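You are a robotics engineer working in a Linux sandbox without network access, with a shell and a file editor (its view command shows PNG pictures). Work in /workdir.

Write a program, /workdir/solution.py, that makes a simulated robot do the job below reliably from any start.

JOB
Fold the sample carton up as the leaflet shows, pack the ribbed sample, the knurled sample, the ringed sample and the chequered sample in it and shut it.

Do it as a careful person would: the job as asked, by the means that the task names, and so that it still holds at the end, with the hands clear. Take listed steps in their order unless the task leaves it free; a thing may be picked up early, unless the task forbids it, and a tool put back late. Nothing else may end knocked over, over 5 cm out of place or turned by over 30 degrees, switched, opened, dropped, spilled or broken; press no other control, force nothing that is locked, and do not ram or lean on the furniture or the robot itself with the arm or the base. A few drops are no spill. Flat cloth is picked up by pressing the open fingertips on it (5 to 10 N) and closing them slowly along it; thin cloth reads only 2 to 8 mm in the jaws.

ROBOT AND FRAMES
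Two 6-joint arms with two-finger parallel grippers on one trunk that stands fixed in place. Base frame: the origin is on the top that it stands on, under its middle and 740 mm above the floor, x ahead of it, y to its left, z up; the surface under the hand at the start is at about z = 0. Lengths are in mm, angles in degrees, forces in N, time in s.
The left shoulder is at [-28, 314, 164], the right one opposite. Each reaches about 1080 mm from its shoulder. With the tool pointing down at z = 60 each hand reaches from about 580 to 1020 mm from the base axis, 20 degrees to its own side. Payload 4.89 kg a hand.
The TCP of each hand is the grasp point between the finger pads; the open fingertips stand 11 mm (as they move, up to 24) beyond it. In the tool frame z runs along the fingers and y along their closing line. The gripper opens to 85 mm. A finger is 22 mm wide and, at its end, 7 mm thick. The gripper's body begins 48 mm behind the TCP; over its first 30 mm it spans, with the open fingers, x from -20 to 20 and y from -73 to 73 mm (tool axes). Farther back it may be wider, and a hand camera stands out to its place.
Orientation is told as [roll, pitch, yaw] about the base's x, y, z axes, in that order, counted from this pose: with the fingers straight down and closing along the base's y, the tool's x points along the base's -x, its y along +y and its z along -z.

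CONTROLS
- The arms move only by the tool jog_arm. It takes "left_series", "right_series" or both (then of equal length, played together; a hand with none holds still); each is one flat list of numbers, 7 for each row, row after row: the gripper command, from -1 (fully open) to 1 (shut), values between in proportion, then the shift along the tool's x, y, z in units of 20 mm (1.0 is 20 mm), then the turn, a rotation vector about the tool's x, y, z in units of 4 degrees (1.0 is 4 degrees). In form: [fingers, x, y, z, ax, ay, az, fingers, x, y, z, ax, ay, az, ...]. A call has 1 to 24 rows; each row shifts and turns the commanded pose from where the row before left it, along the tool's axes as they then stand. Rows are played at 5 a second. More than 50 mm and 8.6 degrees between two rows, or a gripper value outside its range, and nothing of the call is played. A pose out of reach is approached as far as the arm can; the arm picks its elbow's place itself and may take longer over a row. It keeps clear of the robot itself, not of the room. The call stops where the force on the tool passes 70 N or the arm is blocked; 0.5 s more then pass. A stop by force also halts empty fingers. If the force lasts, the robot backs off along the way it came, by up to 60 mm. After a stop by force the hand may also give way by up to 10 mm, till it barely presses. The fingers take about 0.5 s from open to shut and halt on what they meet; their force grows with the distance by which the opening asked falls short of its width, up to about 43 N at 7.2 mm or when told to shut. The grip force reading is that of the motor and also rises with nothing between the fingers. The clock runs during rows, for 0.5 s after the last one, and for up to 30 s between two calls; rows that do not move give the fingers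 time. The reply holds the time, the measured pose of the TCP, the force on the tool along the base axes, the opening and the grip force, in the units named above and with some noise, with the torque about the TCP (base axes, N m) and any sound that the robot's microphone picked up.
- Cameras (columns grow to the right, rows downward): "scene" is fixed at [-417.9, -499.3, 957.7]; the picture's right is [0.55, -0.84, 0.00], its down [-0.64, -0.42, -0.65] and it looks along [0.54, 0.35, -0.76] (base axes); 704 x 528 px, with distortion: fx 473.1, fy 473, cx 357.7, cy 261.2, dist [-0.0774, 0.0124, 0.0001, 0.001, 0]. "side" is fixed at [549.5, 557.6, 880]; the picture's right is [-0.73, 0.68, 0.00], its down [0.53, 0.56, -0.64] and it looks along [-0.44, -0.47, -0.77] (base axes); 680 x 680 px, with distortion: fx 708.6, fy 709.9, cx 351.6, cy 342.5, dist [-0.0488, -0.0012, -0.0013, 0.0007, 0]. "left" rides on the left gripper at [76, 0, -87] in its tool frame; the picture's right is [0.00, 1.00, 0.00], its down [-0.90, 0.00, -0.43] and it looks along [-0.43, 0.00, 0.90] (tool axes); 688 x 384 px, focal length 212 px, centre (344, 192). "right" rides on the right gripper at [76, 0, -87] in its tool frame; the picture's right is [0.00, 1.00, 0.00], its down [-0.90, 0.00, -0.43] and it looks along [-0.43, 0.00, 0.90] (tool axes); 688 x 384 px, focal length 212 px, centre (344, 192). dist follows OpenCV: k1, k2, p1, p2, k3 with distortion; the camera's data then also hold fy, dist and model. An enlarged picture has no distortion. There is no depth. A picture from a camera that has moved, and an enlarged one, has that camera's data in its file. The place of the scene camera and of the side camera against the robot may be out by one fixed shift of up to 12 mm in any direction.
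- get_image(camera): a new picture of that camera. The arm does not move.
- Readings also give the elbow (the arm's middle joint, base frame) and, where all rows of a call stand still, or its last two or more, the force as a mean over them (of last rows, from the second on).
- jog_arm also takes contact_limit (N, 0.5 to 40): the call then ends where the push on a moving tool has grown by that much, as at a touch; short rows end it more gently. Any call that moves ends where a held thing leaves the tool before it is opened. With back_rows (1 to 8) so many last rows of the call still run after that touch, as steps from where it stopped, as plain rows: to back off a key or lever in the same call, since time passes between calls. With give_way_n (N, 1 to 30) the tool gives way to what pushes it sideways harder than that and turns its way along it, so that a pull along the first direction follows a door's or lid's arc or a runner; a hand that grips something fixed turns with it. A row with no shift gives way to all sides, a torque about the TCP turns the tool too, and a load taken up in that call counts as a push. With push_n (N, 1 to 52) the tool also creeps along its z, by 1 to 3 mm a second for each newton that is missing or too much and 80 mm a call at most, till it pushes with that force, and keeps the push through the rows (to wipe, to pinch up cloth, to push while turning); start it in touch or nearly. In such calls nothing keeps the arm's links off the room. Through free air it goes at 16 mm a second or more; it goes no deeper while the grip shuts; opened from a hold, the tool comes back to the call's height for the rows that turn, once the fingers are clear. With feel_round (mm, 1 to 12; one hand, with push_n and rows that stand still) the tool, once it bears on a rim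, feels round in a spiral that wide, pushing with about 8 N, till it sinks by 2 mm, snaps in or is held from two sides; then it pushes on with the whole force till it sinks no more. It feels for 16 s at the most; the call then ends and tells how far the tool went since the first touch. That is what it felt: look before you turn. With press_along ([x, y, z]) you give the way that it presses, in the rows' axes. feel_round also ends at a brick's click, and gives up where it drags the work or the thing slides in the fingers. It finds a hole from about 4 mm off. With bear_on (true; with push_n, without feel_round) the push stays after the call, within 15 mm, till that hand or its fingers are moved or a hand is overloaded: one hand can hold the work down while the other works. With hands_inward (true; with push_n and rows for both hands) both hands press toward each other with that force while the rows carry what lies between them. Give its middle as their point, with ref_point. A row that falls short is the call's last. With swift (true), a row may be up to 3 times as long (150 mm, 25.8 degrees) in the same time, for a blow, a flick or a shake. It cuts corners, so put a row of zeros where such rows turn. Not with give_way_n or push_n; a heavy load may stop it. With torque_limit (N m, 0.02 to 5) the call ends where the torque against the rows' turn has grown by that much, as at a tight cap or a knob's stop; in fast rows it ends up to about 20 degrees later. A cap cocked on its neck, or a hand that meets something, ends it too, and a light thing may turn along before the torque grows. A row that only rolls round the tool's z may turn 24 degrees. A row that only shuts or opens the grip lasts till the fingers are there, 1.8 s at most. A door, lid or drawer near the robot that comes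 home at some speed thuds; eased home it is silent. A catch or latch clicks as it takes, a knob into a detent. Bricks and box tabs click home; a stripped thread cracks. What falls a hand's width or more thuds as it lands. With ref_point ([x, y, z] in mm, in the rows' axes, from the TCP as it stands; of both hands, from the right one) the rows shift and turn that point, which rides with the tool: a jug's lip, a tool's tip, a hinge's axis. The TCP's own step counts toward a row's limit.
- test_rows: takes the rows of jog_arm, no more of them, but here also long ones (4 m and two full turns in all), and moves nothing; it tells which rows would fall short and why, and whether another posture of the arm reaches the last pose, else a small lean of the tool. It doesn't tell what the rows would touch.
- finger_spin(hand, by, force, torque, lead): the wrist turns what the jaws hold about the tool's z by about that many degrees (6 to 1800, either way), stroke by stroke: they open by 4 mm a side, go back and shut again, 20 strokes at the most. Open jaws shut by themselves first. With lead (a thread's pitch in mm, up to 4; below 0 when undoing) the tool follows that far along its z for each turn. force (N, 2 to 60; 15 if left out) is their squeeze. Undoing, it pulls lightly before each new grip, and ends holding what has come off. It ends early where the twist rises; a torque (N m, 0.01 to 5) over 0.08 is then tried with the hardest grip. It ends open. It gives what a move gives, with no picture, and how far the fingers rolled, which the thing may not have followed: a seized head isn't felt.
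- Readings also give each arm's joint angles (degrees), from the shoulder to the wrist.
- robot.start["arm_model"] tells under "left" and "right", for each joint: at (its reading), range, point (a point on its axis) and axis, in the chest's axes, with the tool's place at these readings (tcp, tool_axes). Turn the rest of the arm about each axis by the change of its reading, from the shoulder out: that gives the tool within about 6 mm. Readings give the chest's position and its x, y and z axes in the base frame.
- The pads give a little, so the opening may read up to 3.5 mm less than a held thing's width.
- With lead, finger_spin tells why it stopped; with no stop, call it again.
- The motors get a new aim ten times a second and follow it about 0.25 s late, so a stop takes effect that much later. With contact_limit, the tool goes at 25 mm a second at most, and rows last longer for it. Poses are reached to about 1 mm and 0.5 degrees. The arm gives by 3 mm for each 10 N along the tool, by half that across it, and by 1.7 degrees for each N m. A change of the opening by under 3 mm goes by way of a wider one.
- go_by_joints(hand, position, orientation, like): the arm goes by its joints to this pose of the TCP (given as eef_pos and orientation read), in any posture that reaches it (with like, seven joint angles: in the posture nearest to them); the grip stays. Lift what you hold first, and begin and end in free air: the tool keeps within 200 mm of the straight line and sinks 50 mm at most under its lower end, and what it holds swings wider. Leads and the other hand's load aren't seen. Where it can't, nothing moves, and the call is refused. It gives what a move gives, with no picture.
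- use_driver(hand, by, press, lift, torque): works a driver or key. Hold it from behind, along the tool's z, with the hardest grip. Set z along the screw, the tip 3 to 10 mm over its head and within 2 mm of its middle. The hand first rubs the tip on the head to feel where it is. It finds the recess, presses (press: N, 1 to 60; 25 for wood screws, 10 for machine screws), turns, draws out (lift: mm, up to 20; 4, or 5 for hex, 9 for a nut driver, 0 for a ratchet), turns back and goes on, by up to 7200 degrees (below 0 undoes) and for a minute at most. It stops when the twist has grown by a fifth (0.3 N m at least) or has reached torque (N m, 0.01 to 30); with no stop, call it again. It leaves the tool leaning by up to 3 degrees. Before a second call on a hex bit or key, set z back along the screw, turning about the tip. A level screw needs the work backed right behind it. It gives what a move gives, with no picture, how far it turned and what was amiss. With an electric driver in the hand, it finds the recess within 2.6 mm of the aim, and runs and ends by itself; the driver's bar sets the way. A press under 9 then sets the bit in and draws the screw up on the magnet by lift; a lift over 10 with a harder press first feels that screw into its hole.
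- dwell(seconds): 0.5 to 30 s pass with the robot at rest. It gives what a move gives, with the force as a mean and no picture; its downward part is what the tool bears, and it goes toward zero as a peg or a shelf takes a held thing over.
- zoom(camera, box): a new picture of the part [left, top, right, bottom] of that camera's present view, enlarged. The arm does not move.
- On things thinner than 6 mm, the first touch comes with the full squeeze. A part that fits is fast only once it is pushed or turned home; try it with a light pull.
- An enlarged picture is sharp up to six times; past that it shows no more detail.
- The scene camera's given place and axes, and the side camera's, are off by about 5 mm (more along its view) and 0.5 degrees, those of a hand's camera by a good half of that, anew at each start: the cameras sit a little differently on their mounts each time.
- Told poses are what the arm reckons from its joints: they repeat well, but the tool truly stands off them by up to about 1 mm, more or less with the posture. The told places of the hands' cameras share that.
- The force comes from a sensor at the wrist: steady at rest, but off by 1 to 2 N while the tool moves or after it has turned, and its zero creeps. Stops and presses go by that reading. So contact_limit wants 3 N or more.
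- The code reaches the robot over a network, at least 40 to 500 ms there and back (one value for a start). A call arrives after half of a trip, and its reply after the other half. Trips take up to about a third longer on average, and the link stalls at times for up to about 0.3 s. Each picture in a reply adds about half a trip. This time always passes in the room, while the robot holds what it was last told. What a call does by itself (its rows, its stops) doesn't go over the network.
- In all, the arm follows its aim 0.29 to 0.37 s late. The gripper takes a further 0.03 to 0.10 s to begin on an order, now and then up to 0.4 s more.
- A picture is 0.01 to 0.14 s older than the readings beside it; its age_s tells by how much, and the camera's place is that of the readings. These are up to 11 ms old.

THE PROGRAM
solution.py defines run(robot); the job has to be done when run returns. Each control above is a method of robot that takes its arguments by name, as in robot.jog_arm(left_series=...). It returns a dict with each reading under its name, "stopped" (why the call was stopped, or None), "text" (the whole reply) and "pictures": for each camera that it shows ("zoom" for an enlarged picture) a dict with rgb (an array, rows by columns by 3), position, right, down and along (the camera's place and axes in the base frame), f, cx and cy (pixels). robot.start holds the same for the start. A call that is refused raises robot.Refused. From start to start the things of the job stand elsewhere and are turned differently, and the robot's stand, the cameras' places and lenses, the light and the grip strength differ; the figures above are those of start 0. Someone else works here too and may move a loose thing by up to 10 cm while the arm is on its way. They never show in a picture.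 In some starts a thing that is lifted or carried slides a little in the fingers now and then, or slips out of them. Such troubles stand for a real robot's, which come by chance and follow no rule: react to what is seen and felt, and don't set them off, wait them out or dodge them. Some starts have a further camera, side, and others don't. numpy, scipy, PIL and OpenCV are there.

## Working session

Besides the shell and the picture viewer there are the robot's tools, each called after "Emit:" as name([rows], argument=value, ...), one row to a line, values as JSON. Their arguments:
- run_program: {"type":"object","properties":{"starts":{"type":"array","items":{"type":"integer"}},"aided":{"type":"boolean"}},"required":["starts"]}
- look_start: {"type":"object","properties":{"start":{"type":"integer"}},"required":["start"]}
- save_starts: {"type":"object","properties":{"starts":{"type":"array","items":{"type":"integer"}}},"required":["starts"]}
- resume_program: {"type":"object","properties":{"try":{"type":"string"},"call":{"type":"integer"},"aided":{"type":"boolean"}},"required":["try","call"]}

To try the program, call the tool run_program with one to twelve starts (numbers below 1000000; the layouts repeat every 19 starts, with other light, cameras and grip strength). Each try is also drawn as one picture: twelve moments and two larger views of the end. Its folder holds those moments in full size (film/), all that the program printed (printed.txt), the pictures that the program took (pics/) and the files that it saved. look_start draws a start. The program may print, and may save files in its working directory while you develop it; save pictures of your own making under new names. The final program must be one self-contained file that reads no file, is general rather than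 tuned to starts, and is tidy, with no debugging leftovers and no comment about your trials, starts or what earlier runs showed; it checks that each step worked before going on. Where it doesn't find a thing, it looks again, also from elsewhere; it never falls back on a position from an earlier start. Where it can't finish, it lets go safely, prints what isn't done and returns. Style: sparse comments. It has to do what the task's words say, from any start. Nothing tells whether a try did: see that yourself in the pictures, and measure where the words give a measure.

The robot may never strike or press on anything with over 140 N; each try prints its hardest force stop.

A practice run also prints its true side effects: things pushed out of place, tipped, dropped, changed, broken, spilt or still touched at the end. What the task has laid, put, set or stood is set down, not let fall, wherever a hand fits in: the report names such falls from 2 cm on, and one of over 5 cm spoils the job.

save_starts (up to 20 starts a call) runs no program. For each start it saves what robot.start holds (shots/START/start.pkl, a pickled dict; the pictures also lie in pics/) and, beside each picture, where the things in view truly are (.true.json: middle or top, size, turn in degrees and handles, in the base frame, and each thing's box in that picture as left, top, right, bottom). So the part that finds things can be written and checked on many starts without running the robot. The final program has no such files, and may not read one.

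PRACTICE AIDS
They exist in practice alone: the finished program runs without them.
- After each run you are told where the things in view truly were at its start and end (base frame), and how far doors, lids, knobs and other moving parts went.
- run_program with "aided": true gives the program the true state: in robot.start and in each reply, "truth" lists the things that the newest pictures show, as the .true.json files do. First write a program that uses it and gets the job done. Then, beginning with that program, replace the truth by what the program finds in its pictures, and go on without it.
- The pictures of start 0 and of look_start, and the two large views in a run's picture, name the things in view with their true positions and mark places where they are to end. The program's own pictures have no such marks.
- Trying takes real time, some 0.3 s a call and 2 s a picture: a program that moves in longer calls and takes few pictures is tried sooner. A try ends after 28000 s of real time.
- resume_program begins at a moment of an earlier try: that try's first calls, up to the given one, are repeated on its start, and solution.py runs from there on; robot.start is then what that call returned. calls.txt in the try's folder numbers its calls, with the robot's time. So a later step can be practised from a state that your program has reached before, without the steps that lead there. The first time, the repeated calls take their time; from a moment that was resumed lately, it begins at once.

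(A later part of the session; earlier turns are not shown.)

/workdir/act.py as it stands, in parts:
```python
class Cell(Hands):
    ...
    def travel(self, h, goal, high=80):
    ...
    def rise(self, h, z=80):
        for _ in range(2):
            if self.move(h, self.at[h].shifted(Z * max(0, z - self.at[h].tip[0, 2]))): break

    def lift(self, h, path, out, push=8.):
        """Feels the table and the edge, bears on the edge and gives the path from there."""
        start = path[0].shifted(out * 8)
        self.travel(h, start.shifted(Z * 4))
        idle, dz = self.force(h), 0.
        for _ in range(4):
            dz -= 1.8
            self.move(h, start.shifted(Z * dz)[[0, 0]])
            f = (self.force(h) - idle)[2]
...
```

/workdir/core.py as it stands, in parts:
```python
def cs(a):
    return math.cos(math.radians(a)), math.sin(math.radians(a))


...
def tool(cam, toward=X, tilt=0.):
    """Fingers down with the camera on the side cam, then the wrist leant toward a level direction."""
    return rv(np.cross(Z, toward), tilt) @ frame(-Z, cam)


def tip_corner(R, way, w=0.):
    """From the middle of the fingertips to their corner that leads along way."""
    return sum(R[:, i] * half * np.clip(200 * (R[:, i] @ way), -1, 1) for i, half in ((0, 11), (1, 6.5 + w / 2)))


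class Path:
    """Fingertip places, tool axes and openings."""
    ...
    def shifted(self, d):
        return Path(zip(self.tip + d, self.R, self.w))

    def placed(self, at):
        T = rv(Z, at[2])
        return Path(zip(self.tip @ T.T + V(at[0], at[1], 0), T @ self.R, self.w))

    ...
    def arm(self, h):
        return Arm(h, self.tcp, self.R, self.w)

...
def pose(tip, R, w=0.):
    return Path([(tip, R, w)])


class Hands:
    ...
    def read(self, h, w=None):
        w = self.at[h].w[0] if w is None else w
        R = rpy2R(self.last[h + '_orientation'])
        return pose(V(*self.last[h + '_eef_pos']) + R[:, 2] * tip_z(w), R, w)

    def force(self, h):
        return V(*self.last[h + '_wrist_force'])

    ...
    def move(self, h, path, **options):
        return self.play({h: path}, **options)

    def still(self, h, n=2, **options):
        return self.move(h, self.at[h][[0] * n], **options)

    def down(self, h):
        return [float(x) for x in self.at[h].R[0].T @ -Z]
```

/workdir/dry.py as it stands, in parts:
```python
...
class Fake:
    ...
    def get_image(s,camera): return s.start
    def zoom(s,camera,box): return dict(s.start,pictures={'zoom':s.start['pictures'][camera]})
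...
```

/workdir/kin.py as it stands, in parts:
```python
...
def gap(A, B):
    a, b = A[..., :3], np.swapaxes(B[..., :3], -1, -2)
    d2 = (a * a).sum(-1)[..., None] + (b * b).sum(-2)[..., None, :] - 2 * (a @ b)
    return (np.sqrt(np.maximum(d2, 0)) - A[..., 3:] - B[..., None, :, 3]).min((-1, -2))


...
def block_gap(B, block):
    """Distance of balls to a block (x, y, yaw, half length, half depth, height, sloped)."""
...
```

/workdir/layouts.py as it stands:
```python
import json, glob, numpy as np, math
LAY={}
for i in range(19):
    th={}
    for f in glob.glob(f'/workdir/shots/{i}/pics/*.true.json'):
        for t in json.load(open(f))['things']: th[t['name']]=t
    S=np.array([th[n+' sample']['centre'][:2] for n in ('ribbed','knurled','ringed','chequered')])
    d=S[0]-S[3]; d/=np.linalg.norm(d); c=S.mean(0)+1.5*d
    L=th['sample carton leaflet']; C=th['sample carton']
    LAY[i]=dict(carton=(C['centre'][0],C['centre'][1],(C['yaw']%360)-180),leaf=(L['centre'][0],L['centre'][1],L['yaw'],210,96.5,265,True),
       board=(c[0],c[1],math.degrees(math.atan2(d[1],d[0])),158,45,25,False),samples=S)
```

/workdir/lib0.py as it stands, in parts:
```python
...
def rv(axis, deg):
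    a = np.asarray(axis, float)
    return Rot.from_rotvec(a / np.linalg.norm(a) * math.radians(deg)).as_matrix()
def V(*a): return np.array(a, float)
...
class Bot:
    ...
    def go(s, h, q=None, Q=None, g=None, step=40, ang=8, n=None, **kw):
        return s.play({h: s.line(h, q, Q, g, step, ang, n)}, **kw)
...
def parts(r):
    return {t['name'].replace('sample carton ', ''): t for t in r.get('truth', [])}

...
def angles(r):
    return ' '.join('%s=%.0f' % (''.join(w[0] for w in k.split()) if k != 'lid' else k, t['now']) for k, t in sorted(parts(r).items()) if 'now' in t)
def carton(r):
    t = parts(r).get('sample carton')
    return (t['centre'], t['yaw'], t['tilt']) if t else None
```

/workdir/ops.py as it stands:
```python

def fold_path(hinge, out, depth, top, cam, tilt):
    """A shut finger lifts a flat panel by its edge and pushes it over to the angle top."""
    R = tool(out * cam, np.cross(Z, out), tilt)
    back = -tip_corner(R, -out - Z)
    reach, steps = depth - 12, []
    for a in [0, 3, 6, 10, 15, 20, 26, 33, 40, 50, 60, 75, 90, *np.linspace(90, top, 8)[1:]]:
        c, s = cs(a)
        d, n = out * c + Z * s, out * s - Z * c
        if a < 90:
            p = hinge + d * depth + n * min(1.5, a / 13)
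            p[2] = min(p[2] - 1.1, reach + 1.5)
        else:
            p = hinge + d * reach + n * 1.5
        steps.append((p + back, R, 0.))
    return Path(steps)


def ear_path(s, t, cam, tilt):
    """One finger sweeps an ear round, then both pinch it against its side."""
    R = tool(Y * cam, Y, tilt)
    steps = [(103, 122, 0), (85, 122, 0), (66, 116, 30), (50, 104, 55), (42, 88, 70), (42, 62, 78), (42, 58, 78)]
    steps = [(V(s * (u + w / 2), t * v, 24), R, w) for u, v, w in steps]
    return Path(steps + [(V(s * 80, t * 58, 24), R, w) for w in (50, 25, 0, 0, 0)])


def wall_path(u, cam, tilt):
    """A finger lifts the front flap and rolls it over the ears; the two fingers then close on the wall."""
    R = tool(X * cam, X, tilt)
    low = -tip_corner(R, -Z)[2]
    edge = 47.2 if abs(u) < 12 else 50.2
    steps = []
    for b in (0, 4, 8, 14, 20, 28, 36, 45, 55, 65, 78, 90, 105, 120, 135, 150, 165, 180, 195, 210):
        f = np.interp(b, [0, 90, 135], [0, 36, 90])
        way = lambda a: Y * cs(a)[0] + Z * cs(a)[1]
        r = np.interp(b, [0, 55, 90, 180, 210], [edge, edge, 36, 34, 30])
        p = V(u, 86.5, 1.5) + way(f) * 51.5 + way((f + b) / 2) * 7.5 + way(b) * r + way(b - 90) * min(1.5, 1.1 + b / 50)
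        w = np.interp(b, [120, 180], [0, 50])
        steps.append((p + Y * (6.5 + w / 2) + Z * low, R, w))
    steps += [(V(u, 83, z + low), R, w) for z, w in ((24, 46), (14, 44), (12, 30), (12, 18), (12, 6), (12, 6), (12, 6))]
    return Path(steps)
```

```bash
cd /workdir && grep -E "^(0|10|25|45|65|90|edge|low|expected) " runs/009_start6/printed.txt | cut -c1-130; cat runs/015_start6/calls.txt | tail -8
cat > e.py <<'EOF'
def pl(r):
    c,yaw,_=carton(r); return (c[0],c[1],yaw%360-180)
def run(robot):
    b=Cell(robot); b.blocks=[(453,102,-86,210,96.5,265,True),(310,-293,160,158,45,25,False)]
    at=pl(b.last); T=rv(Z,at[2]); s=-1
    for args,push in (((1,15),8),((1,15),12),((1,0),8),((1,0),12)):
        p=fold_path(V(81.5*s,30,1.5),X*s,50,143,*args).placed(at)
        p=b.lift('left',p,T@X*s,push)
        for k in range(1,6):
            b.move('left',p[0].shifted(Z*k*.8)); print(k,b.force('left'),parts(b.last)['right side']['now'],'z',b.read('left').tip[0,2].round(1))
        b.move('left',p[0].shifted(Z*4+T@X*s*8))
EOF
cat lib0.py kin.py core.py ops.py act.py e.py > solution.py
```

```text
low left t 33.3 p [ 21.6 161.1  23.9] err [ 0.1 -0.3 -0.3] o [0.1, -0.1, 1.1] F [-1.0, -0.8, 0.4] w 0.0 q [ 67.8 -16.4   0.  157.7
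edge left t 35.2 p [ 28.3 161.5  23.9] err [0. 0. 0.] o [0.0, -0.1, 1.1] F [-0.9, -0.2, -0.7] w 0.0 q [ 66.  -16.8   0.  157.9 141
expected [ 29.5 161.6  24.2]
0 F [-10.7, 0.4, 1.5] Fr [5.8, -6.7, 23.7] ([172.0, 164.0, 2.0], -179.0, 0) bw=0 fw=0 iw=-0 lbe=0 lfe=0 ls=0 rbe=0 rfe=0 rs=0 wt=-
10 F [-10.9, 0.1, -2.6] Fr [6.4, -6.5, 23.4] ([172.0, 165.0, 2.0], -179.0, 0) bw=0 fw=0 iw=-0 lbe=0 lfe=0 ls=0 rbe=0 rfe=0 rs=8 wt
25 F [-9.7, 2.5, -1.9] Fr [7.6, -5.6, 22.7] ([173.0, 165.0, 2.0], -179.0, 0) bw=0 fw=0 iw=-0 lbe=0 lfe=0 ls=0 rbe=0 rfe=0 rs=22 wt
45 F [-5.1, 1.0, -1.5] Fr [7.6, -5.4, 22.9] ([173.0, 165.0, 2.0], -179.0, 0) bw=0 fw=0 iw=-0 lbe=0 lfe=0 ls=0 rbe=0 rfe=0 rs=43 wt
65 F [-4.5, -1.3, -1.3] Fr [7.3, -5.5, 22.9] ([173.0, 165.0, 2.0], -179.0, 0) bw=0 fw=0 iw=-0 lbe=0 lfe=0 ls=0 rbe=0 rfe=0 rs=62 w
90 F [-4.1, 0.1, -1.2] Fr [7.4, -5.1, 22.9] ([173.0, 165.0, 2.0], -179.0, 0) bw=0 fw=0 iw=-0 lbe=0 lfe=0 ls=0 rbe=0 rfe=0 rs=88 wt
6 19.9 s jog_arm
7 22.3 s jog_arm
8 26.3 s jog_arm
9 27.6 s jog_arm
10 28.6 s jog_arm
11 30.4 s jog_arm
12 31.6 s jog_arm
13 33.9 s jog_arm
```

Emit:
resume_program(try="013_start6", call=7, aided=true)

```text
start 6: the program ran to its end; ended at 53 s after 23 calls; force stops 0; side effects: parcel is still touched; picture: runs/016_start6/film.png
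truly, at the start (base frame, mm): sample carton middle [210.0, 164.0, 2.0], turned 179.0 degrees; ribbed sample middle [204.0, -254.0, 16.0], turned -108.0 degrees; sample carton inside top [210.0, 162.0, 3.0], turned 179.0 degrees; knurled sample middle [275.0, -280.0, 16.0], turned -113.0 degrees; ringed sample middle [347.0, -307.0, 16.0], turned -109.0 degrees; chequered sample middle [418.0, -334.0, 16.0], turned -112.0 degrees; sample carton leaflet middle [453.0, 102.0, 133.0], turned -86.0 degrees; sample carton left back ear middle [315.0, 51.0, 2.0], turned to 0.0 degrees (shut 90.0, open 0.0); sample carton left lid wing middle [303.0, -60.0, 2.0], turned to 0.0 degrees (shut 90.0, open 0.0); sample carton left side middle [317.0, 162.0, 2.0], turned to -0.0 degrees (shut 90.0, open 0.0); sample carton left front ear middle [319.0, 275.0, 2.0], turned to -0.0 degrees (shut 90.0, open 0.0); sample carton back wall middle [208.0, 52.0, 2.0], turned to -0.0 degrees (shut 90.0, open 0.0); sample carton lid middle [206.0, -55.0, 2.0], turned to 0.0 degrees (shut 90.0, open 0.0)
truly, at the end (base frame, mm): sample carton middle [186.0, 162.0, 2.0], turned 179.0 degrees; ribbed sample middle [204.0, -254.0, 16.0], turned -108.0 degrees; sample carton inside top [186.0, 161.0, 3.0], turned 179.0 degrees; knurled sample middle [275.0, -280.0, 16.0], turned -113.0 degrees; ringed sample middle [347.0, -307.0, 16.0], turned -109.0 degrees; chequered sample middle [418.0, -334.0, 16.0], turned -112.0 degrees; sample carton right side middle [79.0, 164.0, 2.0], turned to 0.8 degrees (shut 90.0, open 0.0); sample carton back wall middle [184.0, 50.0, 2.0], turned to 0.1 degrees (shut 90.0, open 0.0); sample carton right front ear middle [80.0, 277.0, 2.0], turned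 to 0.3 degrees (shut 90.0, open 0.0); sample carton right back ear middle [77.0, 52.0, 2.0], turned to 0.5 degrees (shut 90.0, open 0.0); sample carton left back ear middle [291.0, 49.0, 2.0], turned to 0.2 degrees (shut 90.0, open 0.0); sample carton left side middle [293.0, 161.0, 2.0], turned to 0.3 degrees (shut 90.0, open 0.0); sample carton lid middle [182.0, -57.0, 2.0], turned to -0.1 degrees (shut 90.0, open 0.0); sample carton front wall middle [187.0, 275.0, 2.0], turned to 0.2 degrees (shut 90.0, open 0.0); sample carton wall top middle [188.0, 304.0, 2.0], turned to -0.1 degrees (shut 90.0, open 0.0); sample carton right lid wing middle [86.0, -59.0, 2.0], turned to 0.0 degrees (shut 90.0, open 0.0)
truly, parts that move: sample carton left back ear turns from 90 (shut) to 0 (open) degrees: 0 at the start, 0 to 0.2 on the way, 0.2 at the end; sample carton left lid wing turns from 90 (shut) to 0 (open) degrees: 0 at the start, 0 to 0 on the way, 0 at the end; sample carton left side turns from 90 (shut) to 0 (open) degrees: -0 at the start, -0 to 0.3 on the way, 0.3 at the end; sample carton left front ear turns from 90 (shut) to 0 (open) degrees: -0 at the start, -0 to -0 on the way, -0 at the end; sample carton back wall turns from 90 (shut) to 0 (open) degrees: -0 at the start, -0 to 0.1 on the way, 0.1 at the end; sample carton lid turns from 90 (shut) to 0 (open) degrees: 0 at the start, -0.1 to 0 on the way, -0.1 at the end; sample carton right back ear turns from 90 (shut) to 0 (open) degrees: 0.5 at the start, 0.5 to 0.5 on the way, 0.5 at the end; sample carton right side turns from 90 (shut) to 0 (open) degrees: 0.4 at the start, 0.1 to 4.6 on the way, 0.8 at the end
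table -1.8 4.5 [ 0.7  0.1 -1.3]
lift dz -0.1 [ 0.1  0.4 -0.1] True d 0.8
  felt 8.4 cmd -1.2 is 0.7 [-8.4 -0.5  0.6]
1 [-6.4  1.5 -0.6] 0.6 z 2.2
2 [-6.3  1.6 -0.1] 1.1 z 2.6
3 [-5.9  1.5 -1.8] 2.7 z 4.0
4 [-5.9  1.6 -1.6] 3.0 z 4.3
5 [-5.8  1.5 -1.6] 3.4 z 4.5
table -1.8 2.5999999999999996 [-0.  -0.2 -1.1]
lift dz -0.7 [-0.3 -0.1  0.5] True d 0.7
  felt 7.7 cmd -2.3 is 0.6 [-7.5 -0.3  0.8]
  felt 10.7 cmd -3.3 is 0.1 [-10.5  -0.2   1.1]
1 [-9.4  0.2 -1. ] 1.5 z 1.6
2 [-9.6  0.3 -1.4] 2.2 z 2.3
3 [-8.1  2.2 -1.4] 3.5 z 3.2
4 [-7.8  2.3 -2.2] 4.6 z 4.5
5 [-7.8  2.6 -1.7] 4.6 z 4.5
ROOM left [ 64.  63.  52.  42.  33.  13. -16.]
```

```bash
cd /workdir && python3 - <<'EOF'
s=open('act.py').read()
i=s.index("    def lift(")
s=s[:i]+'''    def bear(self, h, start, out, push):
        """Feels the table, then bears on a panel's edge near start; tells where the edge is."""
        near = start.shifted(out * 8)
        self.travel(h, near.shifted(Z * 4))
        idle, dz = self.force(h), 0.
        for _ in range(4):
            dz -= 1.8
            self.move(h, near.shifted(Z * dz)[[0, 0]])
            f = (self.force(h) - idle)[2]
            if f > 2:
                break
        dz += f / 3.5 + .2
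        self.move(h, near.shifted(Z * dz))
        f = self.force(h) - idle
        hit = not self.move(h, start.shifted(Z * dz - out * 6), step=2, contact_limit=3)
        felt = 0.
        for _ in range(4):
            self.move(h, self.at[h].shifted(out * (felt - push) / 3.8)[[0, 0]])
            felt = (self.force(h) - idle) @ out
            if felt > .8 * push:
                break
        print('bear dz %.1f' % dz, f, hit, 'felt %.1f cmd %.1f is' % (felt, (self.at[h].tip[0] - start.tip[0]) @ out), self.read(h).tip[0] - start.tip[0])
        return self.at[h].tip[0] - start.tip[0] + out * felt / 4, felt / 4
'''
open('act.py','w').write(s)
EOF
cat > e.py <<'EOF'
def pl(r):
    c,yaw,_=carton(r); return (c[0],c[1],yaw%360-180)
def run(robot):
    b=Cell(robot); b.blocks=[(453,102,-86,210,96.5,265,True),(310,-293,160,158,45,25,False)]
    at=pl(b.last); T=rv(Z,at[2])
    for s,cam,tilt,v,segs in ((-1,1,15,30,((0,12),(12,24),(24,36))),(-1,1,15,30,((0,50),)),(1,-1,0,20,((0,50),))):
        out=X*s; name=('left' if s>0 else 'right')+' side'
        R=tool(out*cam,np.cross(Z,out),tilt); back=-tip_corner(R,-out-Z); H=V(81.5*s,v,1.5)
        def P(a,over):
            c,sn=cs(a); return pose(H+(out*c+Z*sn)*(50-over)+(out*sn-Z*c)*1.3+back,R).placed(at)
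        a0=parts(b.last).get(name,{'now':0})['now']
        if a0>3: print('already',a0); continue
        d,over=b.bear('left',P(0,0),T@out,11)
        for a0,a1 in segs:
            A=np.linspace(a0,a1,int((a1-a0)/4)+1)
            b.move('left',Path([x for a in A for x in P(a,over)]).shifted(d)); print(a1,b.force('left'),parts(b.last)[name]['now'],carton(b.last))
        b.move('left',P(a1,-14).shifted(d)); b.move('left',P(15,-14).shifted(d)); print('free',b.force('left'),parts(b.last)[name]['now'])
EOF
cat lib0.py kin.py core.py ops.py act.py e.py > solution.py
```

```text
(no output)
```

Emit:
resume_program(try="013_start6", call=7, aided=true)

```text
start 6: the program ran to its end; ended at 71 s after 30 calls; force stops 0; side effects: parcel is still touched; picture: runs/017_start6/film.png
truly, at the start (base frame, mm): sample carton middle [210.0, 164.0, 2.0], turned 179.0 degrees; ribbed sample middle [204.0, -254.0, 16.0], turned -108.0 degrees; sample carton inside top [210.0, 162.0, 3.0], turned 179.0 degrees; knurled sample middle [275.0, -280.0, 16.0], turned -113.0 degrees; ringed sample middle [347.0, -307.0, 16.0], turned -109.0 degrees; chequered sample middle [418.0, -334.0, 16.0], turned -112.0 degrees; sample carton leaflet middle [453.0, 102.0, 133.0], turned -86.0 degrees; sample carton left back ear middle [315.0, 51.0, 2.0], turned to 0.0 degrees (shut 90.0, open 0.0); sample carton left lid wing middle [303.0, -60.0, 2.0], turned to 0.0 degrees (shut 90.0, open 0.0); sample carton left side middle [317.0, 162.0, 2.0], turned to -0.0 degrees (shut 90.0, open 0.0); sample carton left front ear middle [319.0, 275.0, 2.0], turned to -0.0 degrees (shut 90.0, open 0.0); sample carton back wall middle [208.0, 52.0, 2.0], turned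 to -0.0 degrees (shut 90.0, open 0.0); sample carton lid middle [206.0, -55.0, 2.0], turned to 0.0 degrees (shut 90.0, open 0.0)
truly, at the end (base frame, mm): sample carton middle [183.0, 162.0, 1.0], turned 180.0 degrees; ribbed sample middle [204.0, -254.0, 16.0], turned -108.0 degrees; sample carton inside top [183.0, 161.0, 3.0], turned 180.0 degrees; knurled sample middle [275.0, -280.0, 16.0], turned -113.0 degrees; ringed sample middle [347.0, -307.0, 16.0], turned -109.0 degrees; chequered sample middle [418.0, -334.0, 16.0], turned -112.0 degrees; sample carton back wall middle [182.0, 50.0, 2.0], turned to 0.2 degrees (shut 90.0, open 0.0); sample carton left side middle [289.0, 161.0, 10.0], turned to 19.3 degrees (shut 90.0, open 0.0); sample carton left front ear middle [289.0, 274.0, 10.0], turned to 0.4 degrees (shut 90.0, open 0.0); sample carton right back ear middle [75.0, 51.0, 2.0], turned to 0.5 degrees (shut 90.0, open 0.0); sample carton right side middle [76.0, 163.0, 2.0], turned to 0.1 degrees (shut 90.0, open 0.0); sample carton left back ear middle [287.0, 50.0, 10.0], turned to 0.2 degrees (shut 90.0, open 0.0); sample carton leaflet middle [453.0, 102.0, 133.0], turned -86.0 degrees; sample carton lid middle [181.0, -57.0, 2.0], turned to -0.2 degrees (shut 90.0, open 0.0); sample carton front wall middle [184.0, 275.0, 2.0], turned to 0.3 degrees (shut 90.0, open 0.0); sample carton left lid wing middle [278.0, -61.0, 2.0], turned to 0.0 degrees (shut 90.0, open 0.0)
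truly, parts that move: sample carton left back ear turns from 90 (shut) to 0 (open) degrees: 0 at the start, 0 to 0.2 on the way, 0.2 at the end; sample carton left lid wing turns from 90 (shut) to 0 (open) degrees: 0 at the start, 0 to 0 on the way, 0 at the end; sample carton left side turns from 90 (shut) to 0 (open) degrees: -0 at the start, -0 to 47.6 on the way, 19.3 at the end; sample carton left front ear turns from 90 (shut) to 0 (open) degrees: -0 at the start, -0 to 0.4 on the way, 0.4 at the end; sample carton back wall turns from 90 (shut) to 0 (open) degrees: -0 at the start, -0 to 0.2 on the way, 0.2 at the end; sample carton lid turns from 90 (shut) to 0 (open) degrees: 0 at the start, -0.2 to 0 on the way, -0.2 at the end; sample carton right back ear turns from 90 (shut) to 0 (open) degrees: 0.5 at the start, 0.5 to 0.5 on the way, 0.5 at the end; sample carton right side turns from 90 (shut) to 0 (open) degrees: 0.4 at the start, 0.1 to 10.5 on the way, 0.1 at the end
bear dz -0.8 [0.1 0.2 0.3] True felt 10.2 cmd -1.8 is [-0.9  0.4 -0.9]
12 [-7.8  0.2 -3.2] 10.5 ([185.0, 162.0, 2.0], 179.0, 0)
24 [-0.3  0.1 -0.9] 0.1 ([185.0, 162.0, 2.0], 179.0, 0)
36 [-0.1 -0.4 -1.1] 0.1 ([185.0, 162.0, 2.0], 179.0, 0)
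free [ 0.4 -0.2 -0.2] 0.1
bear dz -0.4 [-0.1  0.   0.3] True felt 11.0 cmd -3.2 is [-0.2 -0.2 -0.6]
50 [-0.2 -0.5 -0.6] 0.1 ([186.0, 163.0, 2.0], 179.0, 0)
free [ 0.  -0.1  0.2] 0.1
bear dz -0.3 [ 0.  -0.3  0.3] True felt 9.6 cmd -4.1 is [-0.4 -0.   0.2]
50 [7.5 2.4 0.6] 47.6 ([183.0, 162.0, 1.0], 180.0, 0)
free [-0.1  0.   0. ] 19.3
```

```bash
cd /workdir
python3 - <<'EOF'
s=open('act.py').read()
s=s.replace("""        felt = 0.
        for _ in range(4):
            self.move(h, self.at[h].shifted(out * (felt - push) / 3.8)[[0, 0]])
""","""        felt = 0.
        self.move(h, self.at[h].shifted(Z * -1.))
        for _ in range(4):
            self.move(h, self.at[h].shifted(out * (felt - push) / 3.8)[[0, 0]])
""")
s=s.replace("self.read(h).tip[0] - start.tip[0])\n        return self.at[h].tip[0] - start.tip[0] + out * felt / 4, felt / 4","self.read(h).tip[0] - start.tip[0], self.force(h) - idle)\n        return self.at[h].tip[0] - start.tip[0] + out * felt / 4 + Z * 1., felt / 4")
open('act.py','w').write(s)
s=open('e.py').read()
s=s.replace("    at=pl(b.last); T","    b.still('right',8,push_n=40,bear_on=True,press_along=b.down('right'))\n    at=pl(b.last); T")
s=s.replace("((-1,1,15,30,((0,12),(12,24),(24,36))),(-1,1,15,30,((0,50),)),(1,-1,0,20,((0,50),)))","((-1,1,15,30,((0,8),(8,16),(16,24),(24,36),(36,50))),(1,-1,10,30,((0,50),)))").replace("T@out,11)","T@out,13)")
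open('e.py','w').write(s)
EOF
cat lib0.py kin.py core.py ops.py act.py e.py > solution.py; python3 dry.py 6 | grep -E "ROOM|Error"
```

```text
ROOM left [-9. -2. 20. 42. 63. 77. 77. 76. 76. 75. 75. 75. 74. 74. 73. 73. 73. 72. 69. 71. 61. 61. 46.]Traceback (most recent call last):
  File "/workdir/dry.py", line 28, in <module>
    import os; f=Fake(int(sys.argv[1])); os.chdir('tmp'); S.run(f)
                                                          ~~~~~^^^
  File "/workdir/solution.py", line 440, in run
    b.move('left',Path([x for a in A for x in P(a,over)]).shifted(d)); print(a1,b.force('left'),parts(b.last)[name]['now'],carton(b.last))
                                                                                                ~~~~~~~~~~~~~^^^^^^
KeyError: 'right side'
```

Emit:
resume_program(try="013_start6", call=7, aided=true)

```text
start 6: the program ran to its end; ended at 65 s after 27 calls; force stops 0; side effects: parcel is still touched; picture: runs/018_start6/film.png
truly, at the start (base frame, mm): sample carton middle [210.0, 164.0, 2.0], turned 179.0 degrees; ribbed sample middle [204.0, -254.0, 16.0], turned -108.0 degrees; sample carton inside top [210.0, 162.0, 3.0], turned 179.0 degrees; knurled sample middle [275.0, -280.0, 16.0], turned -113.0 degrees; ringed sample middle [347.0, -307.0, 16.0], turned -109.0 degrees; chequered sample middle [418.0, -334.0, 16.0], turned -112.0 degrees; sample carton leaflet middle [453.0, 102.0, 133.0], turned -86.0 degrees; sample carton left back ear middle [315.0, 51.0, 2.0], turned to 0.0 degrees (shut 90.0, open 0.0); sample carton left lid wing middle [303.0, -60.0, 2.0], turned to 0.0 degrees (shut 90.0, open 0.0); sample carton left side middle [317.0, 162.0, 2.0], turned to -0.0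 degrees (shut 90.0, open 0.0); sample carton left front ear middle [319.0, 275.0, 2.0], turned to -0.0 degrees (shut 90.0, open 0.0); sample carton back wall middle [208.0, 52.0, 2.0], turned to -0.0 degrees (shut 90.0, open 0.0); sample carton lid middle [206.0, -55.0, 2.0], turned to 0.0 degrees (shut 90.0, open 0.0)
truly, at the end (base frame, mm): sample carton middle [184.0, 163.0, 1.0], turned 180.0 degrees; ribbed sample middle [204.0, -254.0, 16.0], turned -108.0 degrees; sample carton inside top [184.0, 161.0, 3.0], turned 180.0 degrees; knurled sample middle [275.0, -280.0, 16.0], turned -113.0 degrees; ringed sample middle [347.0, -307.0, 16.0], turned -109.0 degrees; chequered sample middle [418.0, -334.0, 16.0], turned -112.0 degrees; sample carton back wall middle [183.0, 51.0, 1.0], turned to 0.2 degrees (shut 90.0, open 0.0); sample carton left side middle [291.0, 162.0, 3.0], turned to 4.4 degrees (shut 90.0, open 0.0); sample carton left front ear middle [291.0, 275.0, 4.0], turned to 0.4 degrees (shut 90.0, open 0.0); sample carton right back ear middle [76.0, 52.0, 2.0], turned to 0.5 degrees (shut 90.0, open 0.0); sample carton right side middle [77.0, 163.0, 2.0], turned to 1.6 degrees (shut 90.0, open 0.0); sample carton left back ear middle [290.0, 51.0, 3.0], turned to 0.2 degrees (shut 90.0, open 0.0); sample carton leaflet middle [453.0, 102.0, 133.0], turned -86.0 degrees; sample carton lid middle [183.0, -56.0, 2.0], turned to -0.2 degrees (shut 90.0, open 0.0); sample carton front wall middle [184.0, 275.0, 2.0], turned to 0.3 degrees (shut 90.0, open 0.0); sample carton left lid wing middle [280.0, -60.0, 2.0], turned to 0.0 degrees (shut 90.0, open 0.0)
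truly, parts that move: sample carton left back ear turns from 90 (shut) to 0 (open) degrees: 0 at the start, 0 to 0.2 on the way, 0.2 at the end; sample carton left lid wing turns from 90 (shut) to 0 (open) degrees: 0 at the start, 0 to 0 on the way, 0 at the end; sample carton left side turns from 90 (shut) to 0 (open) degrees: -0 at the start, -0 to 4.4 on the way, 4.4 at the end; sample carton left front ear turns from 90 (shut) to 0 (open) degrees: -0 at the start, -0 to 0.4 on the way, 0.4 at the end; sample carton back wall turns from 90 (shut) to 0 (open) degrees: -0 at the start, -0 to 0.2 on the way, 0.2 at the end; sample carton lid turns from 90 (shut) to 0 (open) degrees: 0 at the start, -0.2 to 0 on the way, -0.2 at the end; sample carton right back ear turns from 90 (shut) to 0 (open) degrees: 0.5 at the start, 0.5 to 0.5 on the way, 0.5 at the end; sample carton right side turns from 90 (shut) to 0 (open) degrees: 0.4 at the start, 0.2 to 12.8 on the way, 1.6 at the end
bear dz -1.6 [0.6 1.  3.4] True felt 11.6 cmd -2.3 is [-0.9  0.2 -1. ] [-11.6   0.9   4.7]
8 [-8.5  0.  -2.1] 6.2 ([185.0, 162.0, 1.0], 180.0, 0)
16 [-8.9 -0.5 -2.6] 12.8 ([185.0, 162.0, 1.0], 180.0, 0)
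24 [ 0.   0.2 -0.2] 1.5 ([185.0, 162.0, 1.0], 179.0, 0)
36 [-0.3 -0.3 -0.4] 1.5 ([185.0, 162.0, 1.0], 179.0, 0)
50 [-0.4 -0.3 -0.6] 1.5 ([185.0, 162.0, 1.0], 179.0, 0)
free [-0.4 -0.3  0.4] 1.5
bear dz -0.8 [ 0.3 -0.3  0. ] True felt 11.3 cmd -3.3 is [ 0.4  0.3 -0.6] [11.3  1.9 -0.3]
50 [ 0.3  0.4 -0.3] 4.4 ([184.0, 163.0, 1.0], 180.0, 0)
free [0.  0.4 0.2] 4.4
```

```bash
cd /workdir && python3 - <<'EOF'
s=open('ops.py').read()
i=s.index("def fold_path"); j=s.index("def ear_path")
s=s[:i]+'''def pry_path(hinge, out, depth, R, over=0.):
    """A shut finger bears on a flat panel's edge, takes it up by friction and lets it go."""
    arc = [(a, depth - over) for a in (0, 3, 7, 12, 18, 24, 31, 38, 45, 52, 52)] + [(52, depth + 8), (30, depth + 12)]
    back = -tip_corner(R, -out - Z)
    return Path((hinge + (out * cs(a)[0] + Z * cs(a)[1]) * r + (out * cs(a)[1] - Z * cs(a)[0]) * 1.3 + back, R, 0.)
                for a, r in arc)


def fold_path(hinge, out, depth, R, top):
    """The finger gets under the raised edge and pushes the panel over to the angle top."""
    reach = depth - 12
    points = [out * (depth + 8) + Z * 2]
    for a in (18, 26, 34, 43, 53, 65, 78):
        points.append(out * (depth * cs(a)[0] + 1.5 * cs(a)[1]) + Z * np.clip(depth * cs(a)[1] - 13, 2, reach))
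    for a in np.linspace(90, top, 7):
        points.append((out * cs(a)[0] + Z * cs(a)[1]) * reach + (out * cs(a)[1] - Z * cs(a)[0]) * 1.5)
    return Path((hinge + p - tip_corner(R, -out - Z), R, 0.) for p in points)


'''+s[j:]
open('ops.py','w').write(s)
s=open('act.py').read()
s=s.replace("        self.move(h, self.at[h].shifted(Z * -1.))\n","").replace(" + Z * 1., felt",", felt")
open('act.py','w').write(s)
EOF
cat > dbg.py <<'EOF'
def pl(r):
    c,yaw,_=carton(r); return (c[0],c[1],yaw%360-180)
def show(b,h,tag,keys=None):
    a=angles(b.last)
    if keys: a=' '.join(x for x in a.split() if x.split('=')[0] in keys.split())
    t=b.last['text']; snd=t[t.lower().find('sound'):][:60].replace('\n',' ') if 'sound' in t.lower() else ''
    print(tag,'t%.0f'%b.last['time_s'],'F',b.force(h),'w',b.last[h+'_grip_width'],carton(b.last),a,snd)
def shot(robot,cam,name,box=None):
    r = robot.zoom(camera=cam, box=box) if box else robot.get_image(camera=cam)
    cv2.imwrite(name + '.png', r['pictures']['zoom' if box else cam]['rgb'][:, :, ::-1]); return r
B6=[(453,102,-86,210,96.5,265,True),(310,-293,160,158,45,25,False)]
EOF
cat > e.py <<'EOF'
def run(robot):
    b=Cell(robot); b.blocks=B6
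    b.still('right',8,push_n=42,bear_on=True,press_along=b.down('right'))
    at=pl(b.last); T=rv(Z,at[2])
    for s,cam,tilt in ((-1,1,15),(1,-1,10)):
        out=X*s; R=tool(out*cam,np.cross(Z,out),tilt); H=V(81.5*s,25,1.5); k='ls' if s>0 else 'rs'
        d,over=b.bear('left',pry_path(H,out,50,R).placed(at)[0],T@out,17)
        p=pry_path(H,out,50,R,over).placed(at).shifted(d)
        b.move('left',p[:-2]); show(b,'left','pry',k)
        f=fold_path(H,out,50,R,143).placed(at).shifted(d)
        b.move('left',p[-2:]+f[0]); show(b,'left','free',k)
        if parts(b.last)[('left' if s>0 else 'right')+' side']['now']<10: return
        b.move('left',f[1:]+f[[-1]*6]); show(b,'left','over',k)
        b.move('left',f[[-3,-5,-7,-8,-9]]); show(b,'left','rest',k)
    for s,args in ((1,(1,-15)),(-1,(-1,-25))):
        p=ear_path(s,1,*args).placed(at); k='ls lfe' if s>0 else 'rs rfe'
        b.travel('left',p[0])
        b.move('left',p[:4]); show(b,'left','ear a',k)
        b.move('left',p[4:7]); show(b,'left','ear b',k); shot(robot,'left','ear%d_b'%s)
        b.move('left',p[7:]); show(b,'left','ear c',k); shot(robot,'left','ear%d_c'%s)
        b.move('left',p[[8,7,6]]); b.rise('left'); show(b,'left','ear d',k); shot(robot,'left','ear%d_d'%s)
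EOF
cat > mk.sh <<'EOF'
cat lib0.py kin.py core.py ops.py act.py dbg.py e.py > solution.py; python3 -m py_compile solution.py
EOF
sh mk.sh
```

```text
(no output)
```

Emit:
resume_program(try="013_start6", call=7, aided=true)

```text
start 6: the program ran to its end; ended at 102 s after 43 calls; force stops 1, the hardest at 76 N; side effects: parcel is still touched; parcel right back ear is still touched; picture: runs/019_start6/film.png
truly, at the start (base frame, mm): sample carton middle [210.0, 164.0, 2.0], turned 179.0 degrees; ribbed sample middle [204.0, -254.0, 16.0], turned -108.0 degrees; sample carton inside top [210.0, 162.0, 3.0], turned 179.0 degrees; knurled sample middle [275.0, -280.0, 16.0], turned -113.0 degrees; ringed sample middle [347.0, -307.0, 16.0], turned -109.0 degrees; chequered sample middle [418.0, -334.0, 16.0], turned -112.0 degrees; sample carton leaflet middle [453.0, 102.0, 133.0], turned -86.0 degrees; sample carton left back ear middle [315.0, 51.0, 2.0], turned to 0.0 degrees (shut 90.0, open 0.0); sample carton left lid wing middle [303.0, -60.0, 2.0], turned to 0.0 degrees (shut 90.0, open 0.0); sample carton left side middle [317.0, 162.0, 2.0], turned to -0.0 degrees (shut 90.0, open 0.0); sample carton left front ear middle [319.0, 275.0, 2.0], turned to -0.0 degrees (shut 90.0, open 0.0); sample carton back wall middle [208.0, 52.0, 2.0], turned to -0.0 degrees (shut 90.0, open 0.0); sample carton lid middle [206.0, -55.0, 2.0], turned to 0.0 degrees (shut 90.0, open 0.0)
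truly, at the end (base frame, mm): sample carton middle [129.0, 110.0, 2.0], turned -172.0 degrees; ribbed sample middle [197.0, -285.0, 16.0], turned -101.0 degrees; sample carton inside top [129.0, 108.0, 3.0], turned -172.0 degrees; knurled sample middle [271.0, -303.0, 16.0], turned -106.0 degrees; ringed sample middle [344.0, -322.0, 16.0], turned -101.0 degrees; chequered sample middle [418.0, -339.0, 16.0], turned -105.0 degrees; sample carton left side middle [222.0, 123.0, 24.0], turned to 60.5 degrees (shut 90.0, open 0.0); sample carton front wall middle [113.0, 221.0, 2.0], turned to 0.1 degrees (shut 90.0, open 0.0); sample carton wall top middle [109.0, 249.0, 2.0], turned to -0.0 degrees (shut 90.0, open 0.0); sample carton right front ear middle [26.0, 209.0, 26.0], turned to -0.5 degrees (shut 90.0, open 0.0); sample carton left back ear middle [238.0, 12.0, 24.0], turned to -0.7 degrees (shut 90.0, open 0.0); sample carton inner wall middle [105.0, 278.0, 2.0], turned to -0.1 degrees (shut 90.0, open 0.0); sample carton back wall middle [144.0, -1.0, 2.0], turned to 0.0 degrees (shut 90.0, open 0.0); sample carton left front ear middle [206.0, 234.0, 24.0], turned to -0.2 degrees (shut 90.0, open 0.0); sample carton right side middle [42.0, 97.0, 27.0], turned to 77.5 degrees (shut 90.0, open 0.0); sample carton right back ear middle [59.0, -13.0, 27.0], turned to 1.5 degrees (shut 90.0, open 0.0)
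truly, parts that move: sample carton left back ear turns from 90 (shut) to 0 (open) degrees: 0 at the start, -5.3 to 0.2 on the way, -0.7 at the end; sample carton left lid wing turns from 90 (shut) to 0 (open) degrees: 0 at the start, 0 to 0 on the way, 0 at the end; sample carton left side turns from 90 (shut) to 0 (open) degrees: -0 at the start, -0 to 137.2 on the way, 60.5 at the end; sample carton left front ear turns from 90 (shut) to 0 (open) degrees: -0 at the start, -5.3 to 0.4 on the way, -0.2 at the end; sample carton back wall turns from 90 (shut) to 0 (open) degrees: -0 at the start, -0 to 0.3 on the way, 0 at the end; sample carton lid turns from 90 (shut) to 0 (open) degrees: 0 at the start, -0.3 to 0 on the way, -0 at the end; sample carton right back ear turns from 90 (shut) to 0 (open) degrees: 0.5 at the start, -8.3 to 1.6 on the way, 1.5 at the end; sample carton right side turns from 90 (shut) to 0 (open) degrees: 0.4 at the start, 0.2 to 138.7 on the way, 77.5 at the end
bear dz -1.5 [0.  0.3 0.3] True felt 16.5 cmd -4.2 is [-0.7  0.  -0.8] [-16.5  -0.3   4.7]
pry t40 F [-13.4   4.2   7.5] w 0.0 ([186.0, 162.0, 1.0], 179.0, 0) rs=48 
free t42 F [ 0.1  0.  -0.1] w 0.0 ([186.0, 163.0, 1.0], 179.0, 0) rs=20 
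over t47 F [-5.6 -1.8  6. ] w 0.0 ([186.0, 163.0, 1.0], 179.0, 0) rs=139 
rest t49 F [ 0.1 -0.4 -0.3] w 0.0 ([186.0, 163.0, 1.0], 179.0, 0) rs=74 
bear dz 0.2 [0.2 0.1 0.4] True felt 14.3 cmd -5.0 is [-0.4  1.   0.9] [14.3  3.4 -0.2]
pry t63 F [ 0.3 -0.2 -0.4] w 0.0 ([183.0, 163.0, 1.0], 180.0, 0) ls=12 
free t65 F [ 0.1 -0.2  0.1] w 0.0 ([183.0, 163.0, 1.0], 180.0, 0) ls=12 
over t70 F [4.6 0.2 5.3] w 0.0 ([183.0, 163.0, 1.0], 180.0, 0) ls=137 
rest t72 F [-0.3 -0.2  0.2] w 0.0 ([183.0, 163.0, 1.0], 180.0, 0) ls=73 
STOP stopped in row 3 (left hand): the force on the tool passed its limit at 76 N (the readings are from after the stop); the commanded pose is now the mea
ear a t77 F [-0.2 -2.5 -0.5] w 0.0 ([171.0, 158.0, 1.0], -171.0, 0) lfe=-1 ls=42 
ear b t79 F [2.4 5.8 3.5] w 80.0 ([128.0, 110.0, 2.0], -172.0, 0) lfe=-2 ls=41 
ear c t81 F [ 0.2 -2.6 -0.6] w 0.0 ([129.0, 110.0, 2.0], -172.0, 0) lfe=-2 ls=44 
ear d t84 F [ 0.  -2.7 -0.8] w 78.0 ([128.0, 110.0, 2.0], -172.0, 0) lfe=-0 ls=60 
ear a t95 F [0.1 2.3 0.1] w 55.6 ([129.0, 110.0, 2.0], -172.0, 0) rfe=-0 rs=78 
ear b t96 F [ 0.4  2.3 -0.2] w 78.4 ([129.0, 110.0, 2.0], -172.0, 0) rfe=-0 rs=78 
ear c t99 F [ 0.5  1.8 -0.5] w 0.0 ([129.0, 110.0, 2.0], -172.0, 0) rfe=-0 rs=78 
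ear d t102 F [ 0.7  1.7 -0.5] w 78.4 ([129.0, 110.0, 2.0], -172.0, 0) rfe=-0 rs=78
```

```bash
cd /workdir && grep -E " 7[0-9]\.. s" runs/019_start6/calls.txt; sed -i 's/steps = \[(103, 122, 0), (85, 122, 0)/steps = [(122, 122, 0), (85, 122, 0)/' ops.py && cat > e.py <<'EOF'
def run(robot):
    b=Cell(robot); b.blocks=B6
    at=pl(b.last); T=rv(Z,at[2])
    for s,args in ((1,(1,-15)),(-1,(-1,-25))):
        p=ear_path(s,1,*args).placed(at); k='ls lfe' if s>0 else 'rs rfe'
        b.travel('left',p[0]); show(b,'left','ear 0',k)
        for i in range(1,7):
            if not b.move('left',p[i],step=12): return
            show(b,'left','ear %d'%i,k)
        shot(robot,'left','ear%d_b'%s)
        b.move('left',p[7:]); show(b,'left','ear c',k); shot(robot,'left','ear%d_c'%s)
        b.move('left',p[[8,7,6]]); b.rise('left'); show(b,'left','ear d',k); shot(robot,'left','ear%d_d'%s)
EOF
sh mk.sh
```

```text
31 71.5 s jog_arm
32 76.0 s jog_arm
33 77.1 s jog_arm
34 78.7 s jog_arm
35 78.9 s get_image
```

Emit:
resume_program(try="019_start6", call=31, aided=true)

```text
start 6: the program ran to its end; ended at 116 s after 27 calls; force stops 0; side effects: parcel is still touched; picture: runs/020_start6/film.png
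truly, at the start (base frame, mm): sample carton middle [210.0, 164.0, 2.0], turned 179.0 degrees; ribbed sample middle [204.0, -254.0, 16.0], turned -108.0 degrees; sample carton inside top [210.0, 162.0, 3.0], turned 179.0 degrees; knurled sample middle [275.0, -280.0, 16.0], turned -113.0 degrees; ringed sample middle [347.0, -307.0, 16.0], turned -109.0 degrees; chequered sample middle [418.0, -334.0, 16.0], turned -112.0 degrees; sample carton leaflet middle [453.0, 102.0, 133.0], turned -86.0 degrees; sample carton left back ear middle [315.0, 51.0, 2.0], turned to 0.0 degrees (shut 90.0, open 0.0); sample carton left lid wing middle [303.0, -60.0, 2.0], turned to 0.0 degrees (shut 90.0, open 0.0); sample carton left side middle [317.0, 162.0, 2.0], turned to -0.0 degrees (shut 90.0, open 0.0); sample carton left front ear middle [319.0, 275.0, 2.0], turned to -0.0 degrees (shut 90.0, open 0.0); sample carton back wall middle [208.0, 52.0, 2.0], turned to -0.0 degrees (shut 90.0, open 0.0); sample carton lid middle [206.0, -55.0, 2.0], turned to 0.0 degrees (shut 90.0, open 0.0)
truly, at the end (base frame, mm): sample carton middle [185.0, 161.0, 1.0], turned 179.0 degrees; ribbed sample middle [204.0, -254.0, 16.0], turned -108.0 degrees; sample carton inside top [185.0, 159.0, 3.0], turned 179.0 degrees; knurled sample middle [275.0, -280.0, 16.0], turned -113.0 degrees; ringed sample middle [347.0, -307.0, 16.0], turned -109.0 degrees; chequered sample middle [418.0, -334.0, 16.0], turned -112.0 degrees; sample carton back wall middle [184.0, 49.0, 2.0], turned to 0.6 degrees (shut 90.0, open 0.0); sample carton right side middle [99.0, 162.0, 27.0], turned to 80.3 degrees (shut 90.0, open 0.0); sample carton right front ear middle [100.0, 275.0, 27.0], turned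 to -0.8 degrees (shut 90.0, open 0.0); sample carton right back ear middle [97.0, 50.0, 26.0], turned to -0.9 degrees (shut 90.0, open 0.0); sample carton left side middle [271.0, 160.0, 27.0], turned to 79.6 degrees (shut 90.0, open 0.0); sample carton left back ear middle [270.0, 48.0, 26.0], turned to -0.6 degrees (shut 90.0, open 0.0); sample carton front wall middle [186.0, 273.0, 2.0], turned to -0.0 degrees (shut 90.0, open 0.0); sample carton wall top middle [187.0, 302.0, 2.0], turned to -0.1 degrees (shut 90.0, open 0.0); sample carton lid middle [182.0, -58.0, 2.0], turned to -0.6 degrees (shut 90.0, open 0.0); sample carton inner wall middle [187.0, 331.0, 2.0], turned to 1.2 degrees (shut 90.0, open 0.0)
truly, parts that move: sample carton left back ear turns from 90 (shut) to 0 (open) degrees: 0 at the start, -6 to 0.2 on the way, -0.6 at the end; sample carton left lid wing turns from 90 (shut) to 0 (open) degrees: 0 at the start, 0 to 0 on the way, 0 at the end; sample carton left side turns from 90 (shut) to 0 (open) degrees: -0 at the start, -0 to 137.6 on the way, 79.6 at the end; sample carton left front ear turns from 90 (shut) to 0 (open) degrees: -0 at the start, -5.7 to 22.1 on the way, 0.3 at the end; sample carton back wall turns from 90 (shut) to 0 (open) degrees: -0 at the start, -0 to 3.1 on the way, 0.6 at the end; sample carton lid turns from 90 (shut) to 0 (open) degrees: 0 at the start, -0.7 to 0 on the way, -0.6 at the end; sample carton right back ear turns from 90 (shut) to 0 (open) degrees: 0.5 at the start, -8.7 to 0.5 on the way, -0.9 at the end; sample carton right side turns from 90 (shut) to 0 (open) degrees: 0.4 at the start, 0.2 to 138.7 on the way, 80.3 at the end
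ear 0 t76 F [-0.1 -2.5  0. ] w 0.0 ([183.0, 163.0, 1.0], 180.0, 0) lfe=-1 ls=73 
ear 1 t78 F [ 1.9 -3.   0. ] w 0.0 ([183.0, 163.0, 1.0], 180.0, 0) lfe=15 ls=94 
ear 2 t79 F [7.5 7.5 3.9] w 30.0 ([183.0, 163.0, 4.0], 180.0, 2) lfe=20 ls=111 
ear 3 t80 F [12.2 15.4  7.9] w 56.0 ([180.0, 162.0, 6.0], -179.0, 3) lfe=22 ls=122 
ear 4 t82 F [ 2.1 -1.8  1.8] w 72.4 ([179.0, 161.0, 1.0], -178.0, 0) lfe=0 ls=134 
ear 5 t84 F [ 1.6 -0.3  3.3] w 80.4 ([179.0, 161.0, 1.0], -178.0, 0) lfe=-1 ls=135 
ear 6 t85 F [2.8 0.3 2.6] w 80.0 ([179.0, 161.0, 1.0], -178.0, 0) lfe=-1 ls=135 
ear c t87 F [ 1.9 -2.6 -1.1] w 0.0 ([179.0, 161.0, 1.0], -178.0, 0) lfe=4 ls=107 
ear d t91 F [ 0.2 -2.5 -0.9] w 78.4 ([179.0, 161.0, 1.0], -178.0, 0) lfe=0 ls=80 
ear 0 t100 F [0.4 2.  0.2] w 0.0 ([179.0, 162.0, 1.0], -178.0, 0) rfe=-1 rs=74 
ear 1 t102 F [-7.3  3.5  1.5] w 0.0 ([180.0, 162.0, 2.0], -178.0, 0) rfe=14 rs=104 
ear 2 t103 F [-7.2 10.1  4.3] w 30.8 ([183.0, 162.0, 4.0], -179.0, 2) rfe=14 rs=120 
ear 3 t104 F [-4.1  2.7  1. ] w 56.8 ([185.0, 161.0, 1.0], 179.0, 0) rfe=0 rs=134 
ear 4 t106 F [-1.8  4.9  4. ] w 72.4 ([185.0, 161.0, 1.0], 179.0, 0) rfe=-6 rs=138 
ear 5 t108 F [-1.7  4.1  3.4] w 80.8 ([185.0, 161.0, 1.0], 179.0, 0) rfe=-9 rs=138 
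ear 6 t109 F [-1.7  4.7  3.8] w 80.8 ([185.0, 161.0, 1.0], 179.0, 0) rfe=-8 rs=138 
ear c t111 F [-1.5  1.8 -0.7] w 0.0 ([185.0, 161.0, 1.0], 179.0, 0) rfe=-0 rs=114 
ear d t116 F [ 0.8  1.4 -0.3] w 78.8 ([185.0, 161.0, 1.0], 179.0, 0) rfe=-1 rs=80
```

```bash
cd /workdir && python3 - <<'EOF'
s=open('ops.py').read()
i=s.index("def ear_path"); j=s.index("def wall_path")
s=s[:i]+'''def ear_path(s, t, cam, lean):
    """The nearly shut fingers take an ear like a fork and turn it round its hinge."""
    def step(a, w=4.5, z=27., aside=0.):
        d = Y * t * cs(a)[0] - X * s * cs(a)[1]
        tilt = lean @ d
        return V(s * (81.5 + aside), t * 83, z) + d * (50 - .35 * tilt), tool(d * cam, d, tilt), w
    return Path([step(0, 44, 62, 12), step(0, 44, 27, 10), step(0, 20, 27, 5), step(0)] +
                [step(a) for a in [*np.linspace(0, 156, 21), *[156] * 8, *np.linspace(156, 94, 9)]] +
                [step(90, 30), step(90, 30), step(90, 30, 65)])


'''+s[j:]
open('ops.py','w').write(s)
EOF
cat > chk.py <<'EOF'
exec(open('lib0.py').read()+open('kin.py').read()+open('core.py').read()+open('ops.py').read())
from layouts import LAY
L=LAY[6]; at=(183,163,0)
def room(A): return np.min([A.room(),block_gap(A.all,L['leaf']),block_gap(A.all,L['board'])],0).min()
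B=pose(V(0,-45,3),tool(X,-Y,25)).placed(at).arm('right')
for s in (1,-1):
  out=[]
  for cam in (1,-1):
    for lx in (0,15,30):
      for ly in (0,-15,-30):
        A=ear_path(s,1,cam,V(lx,ly,0)).placed(at).arm('left')
        out.append((round(min(room(A),gap(A.all,B.all).min())),round(room(A)),cam,lx,ly,int(abs(np.diff(A.q[:,5])).max())))
  print(s,sorted(out)[::-1][:8])
EOF
python3 chk.py
```

```text
1 [(16, 36, 1, 30, -15, 12), (8, 8, 1, 30, 0, 12), (8, 8, 1, 15, 0, 10), (3, 19, 1, 15, -15, 11), (-10, -3, 1, 0, -15, 11), (-12, -12, 1, 0, 0, 9), (-12, -12, -1, 0, 0, 350), (-13, 20, 1, 30, -30, 14)]
-1 [(-38, -38, 1, 15, -30, 357), (-45, -45, 1, 0, -15, 355), (-45, -45, 1, 0, -30, 356), (-45, -45, -1, 0, -30, 14), (-46, -46, -1, 0, -15, 10), (-58, -58, 1, 15, -15, 356), (-59, -59, -1, 15, -30, 16), (-65, -65, 1, 30, -30, 357)]
```

```bash
cd /workdir && cat > e.py <<'EOF'
def run(robot):
    b=Cell(robot); b.blocks=B6
    at=pl(b.last); T=rv(Z,at[2])
    p=ear_path(1,1,1,V(30,-15,0)).placed(at); k='ls lfe'
    b.travel('left',p[0]); show(b,'left','ear 0',k)
    for i,j in ((1,4),(4,9),(9,14),(14,19),(19,25),(25,33),(33,42),(42,45)):
        if not b.move('left',p[i:j]): return
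        show(b,'left','ear %d'%j,k)
        if j in (4,25): shot(robot,'left','e%d'%j)
    shot(robot,'left','e_end'); shot(robot,'side','e_side')
EOF
sh mk.sh
```

```text
(no output)
```

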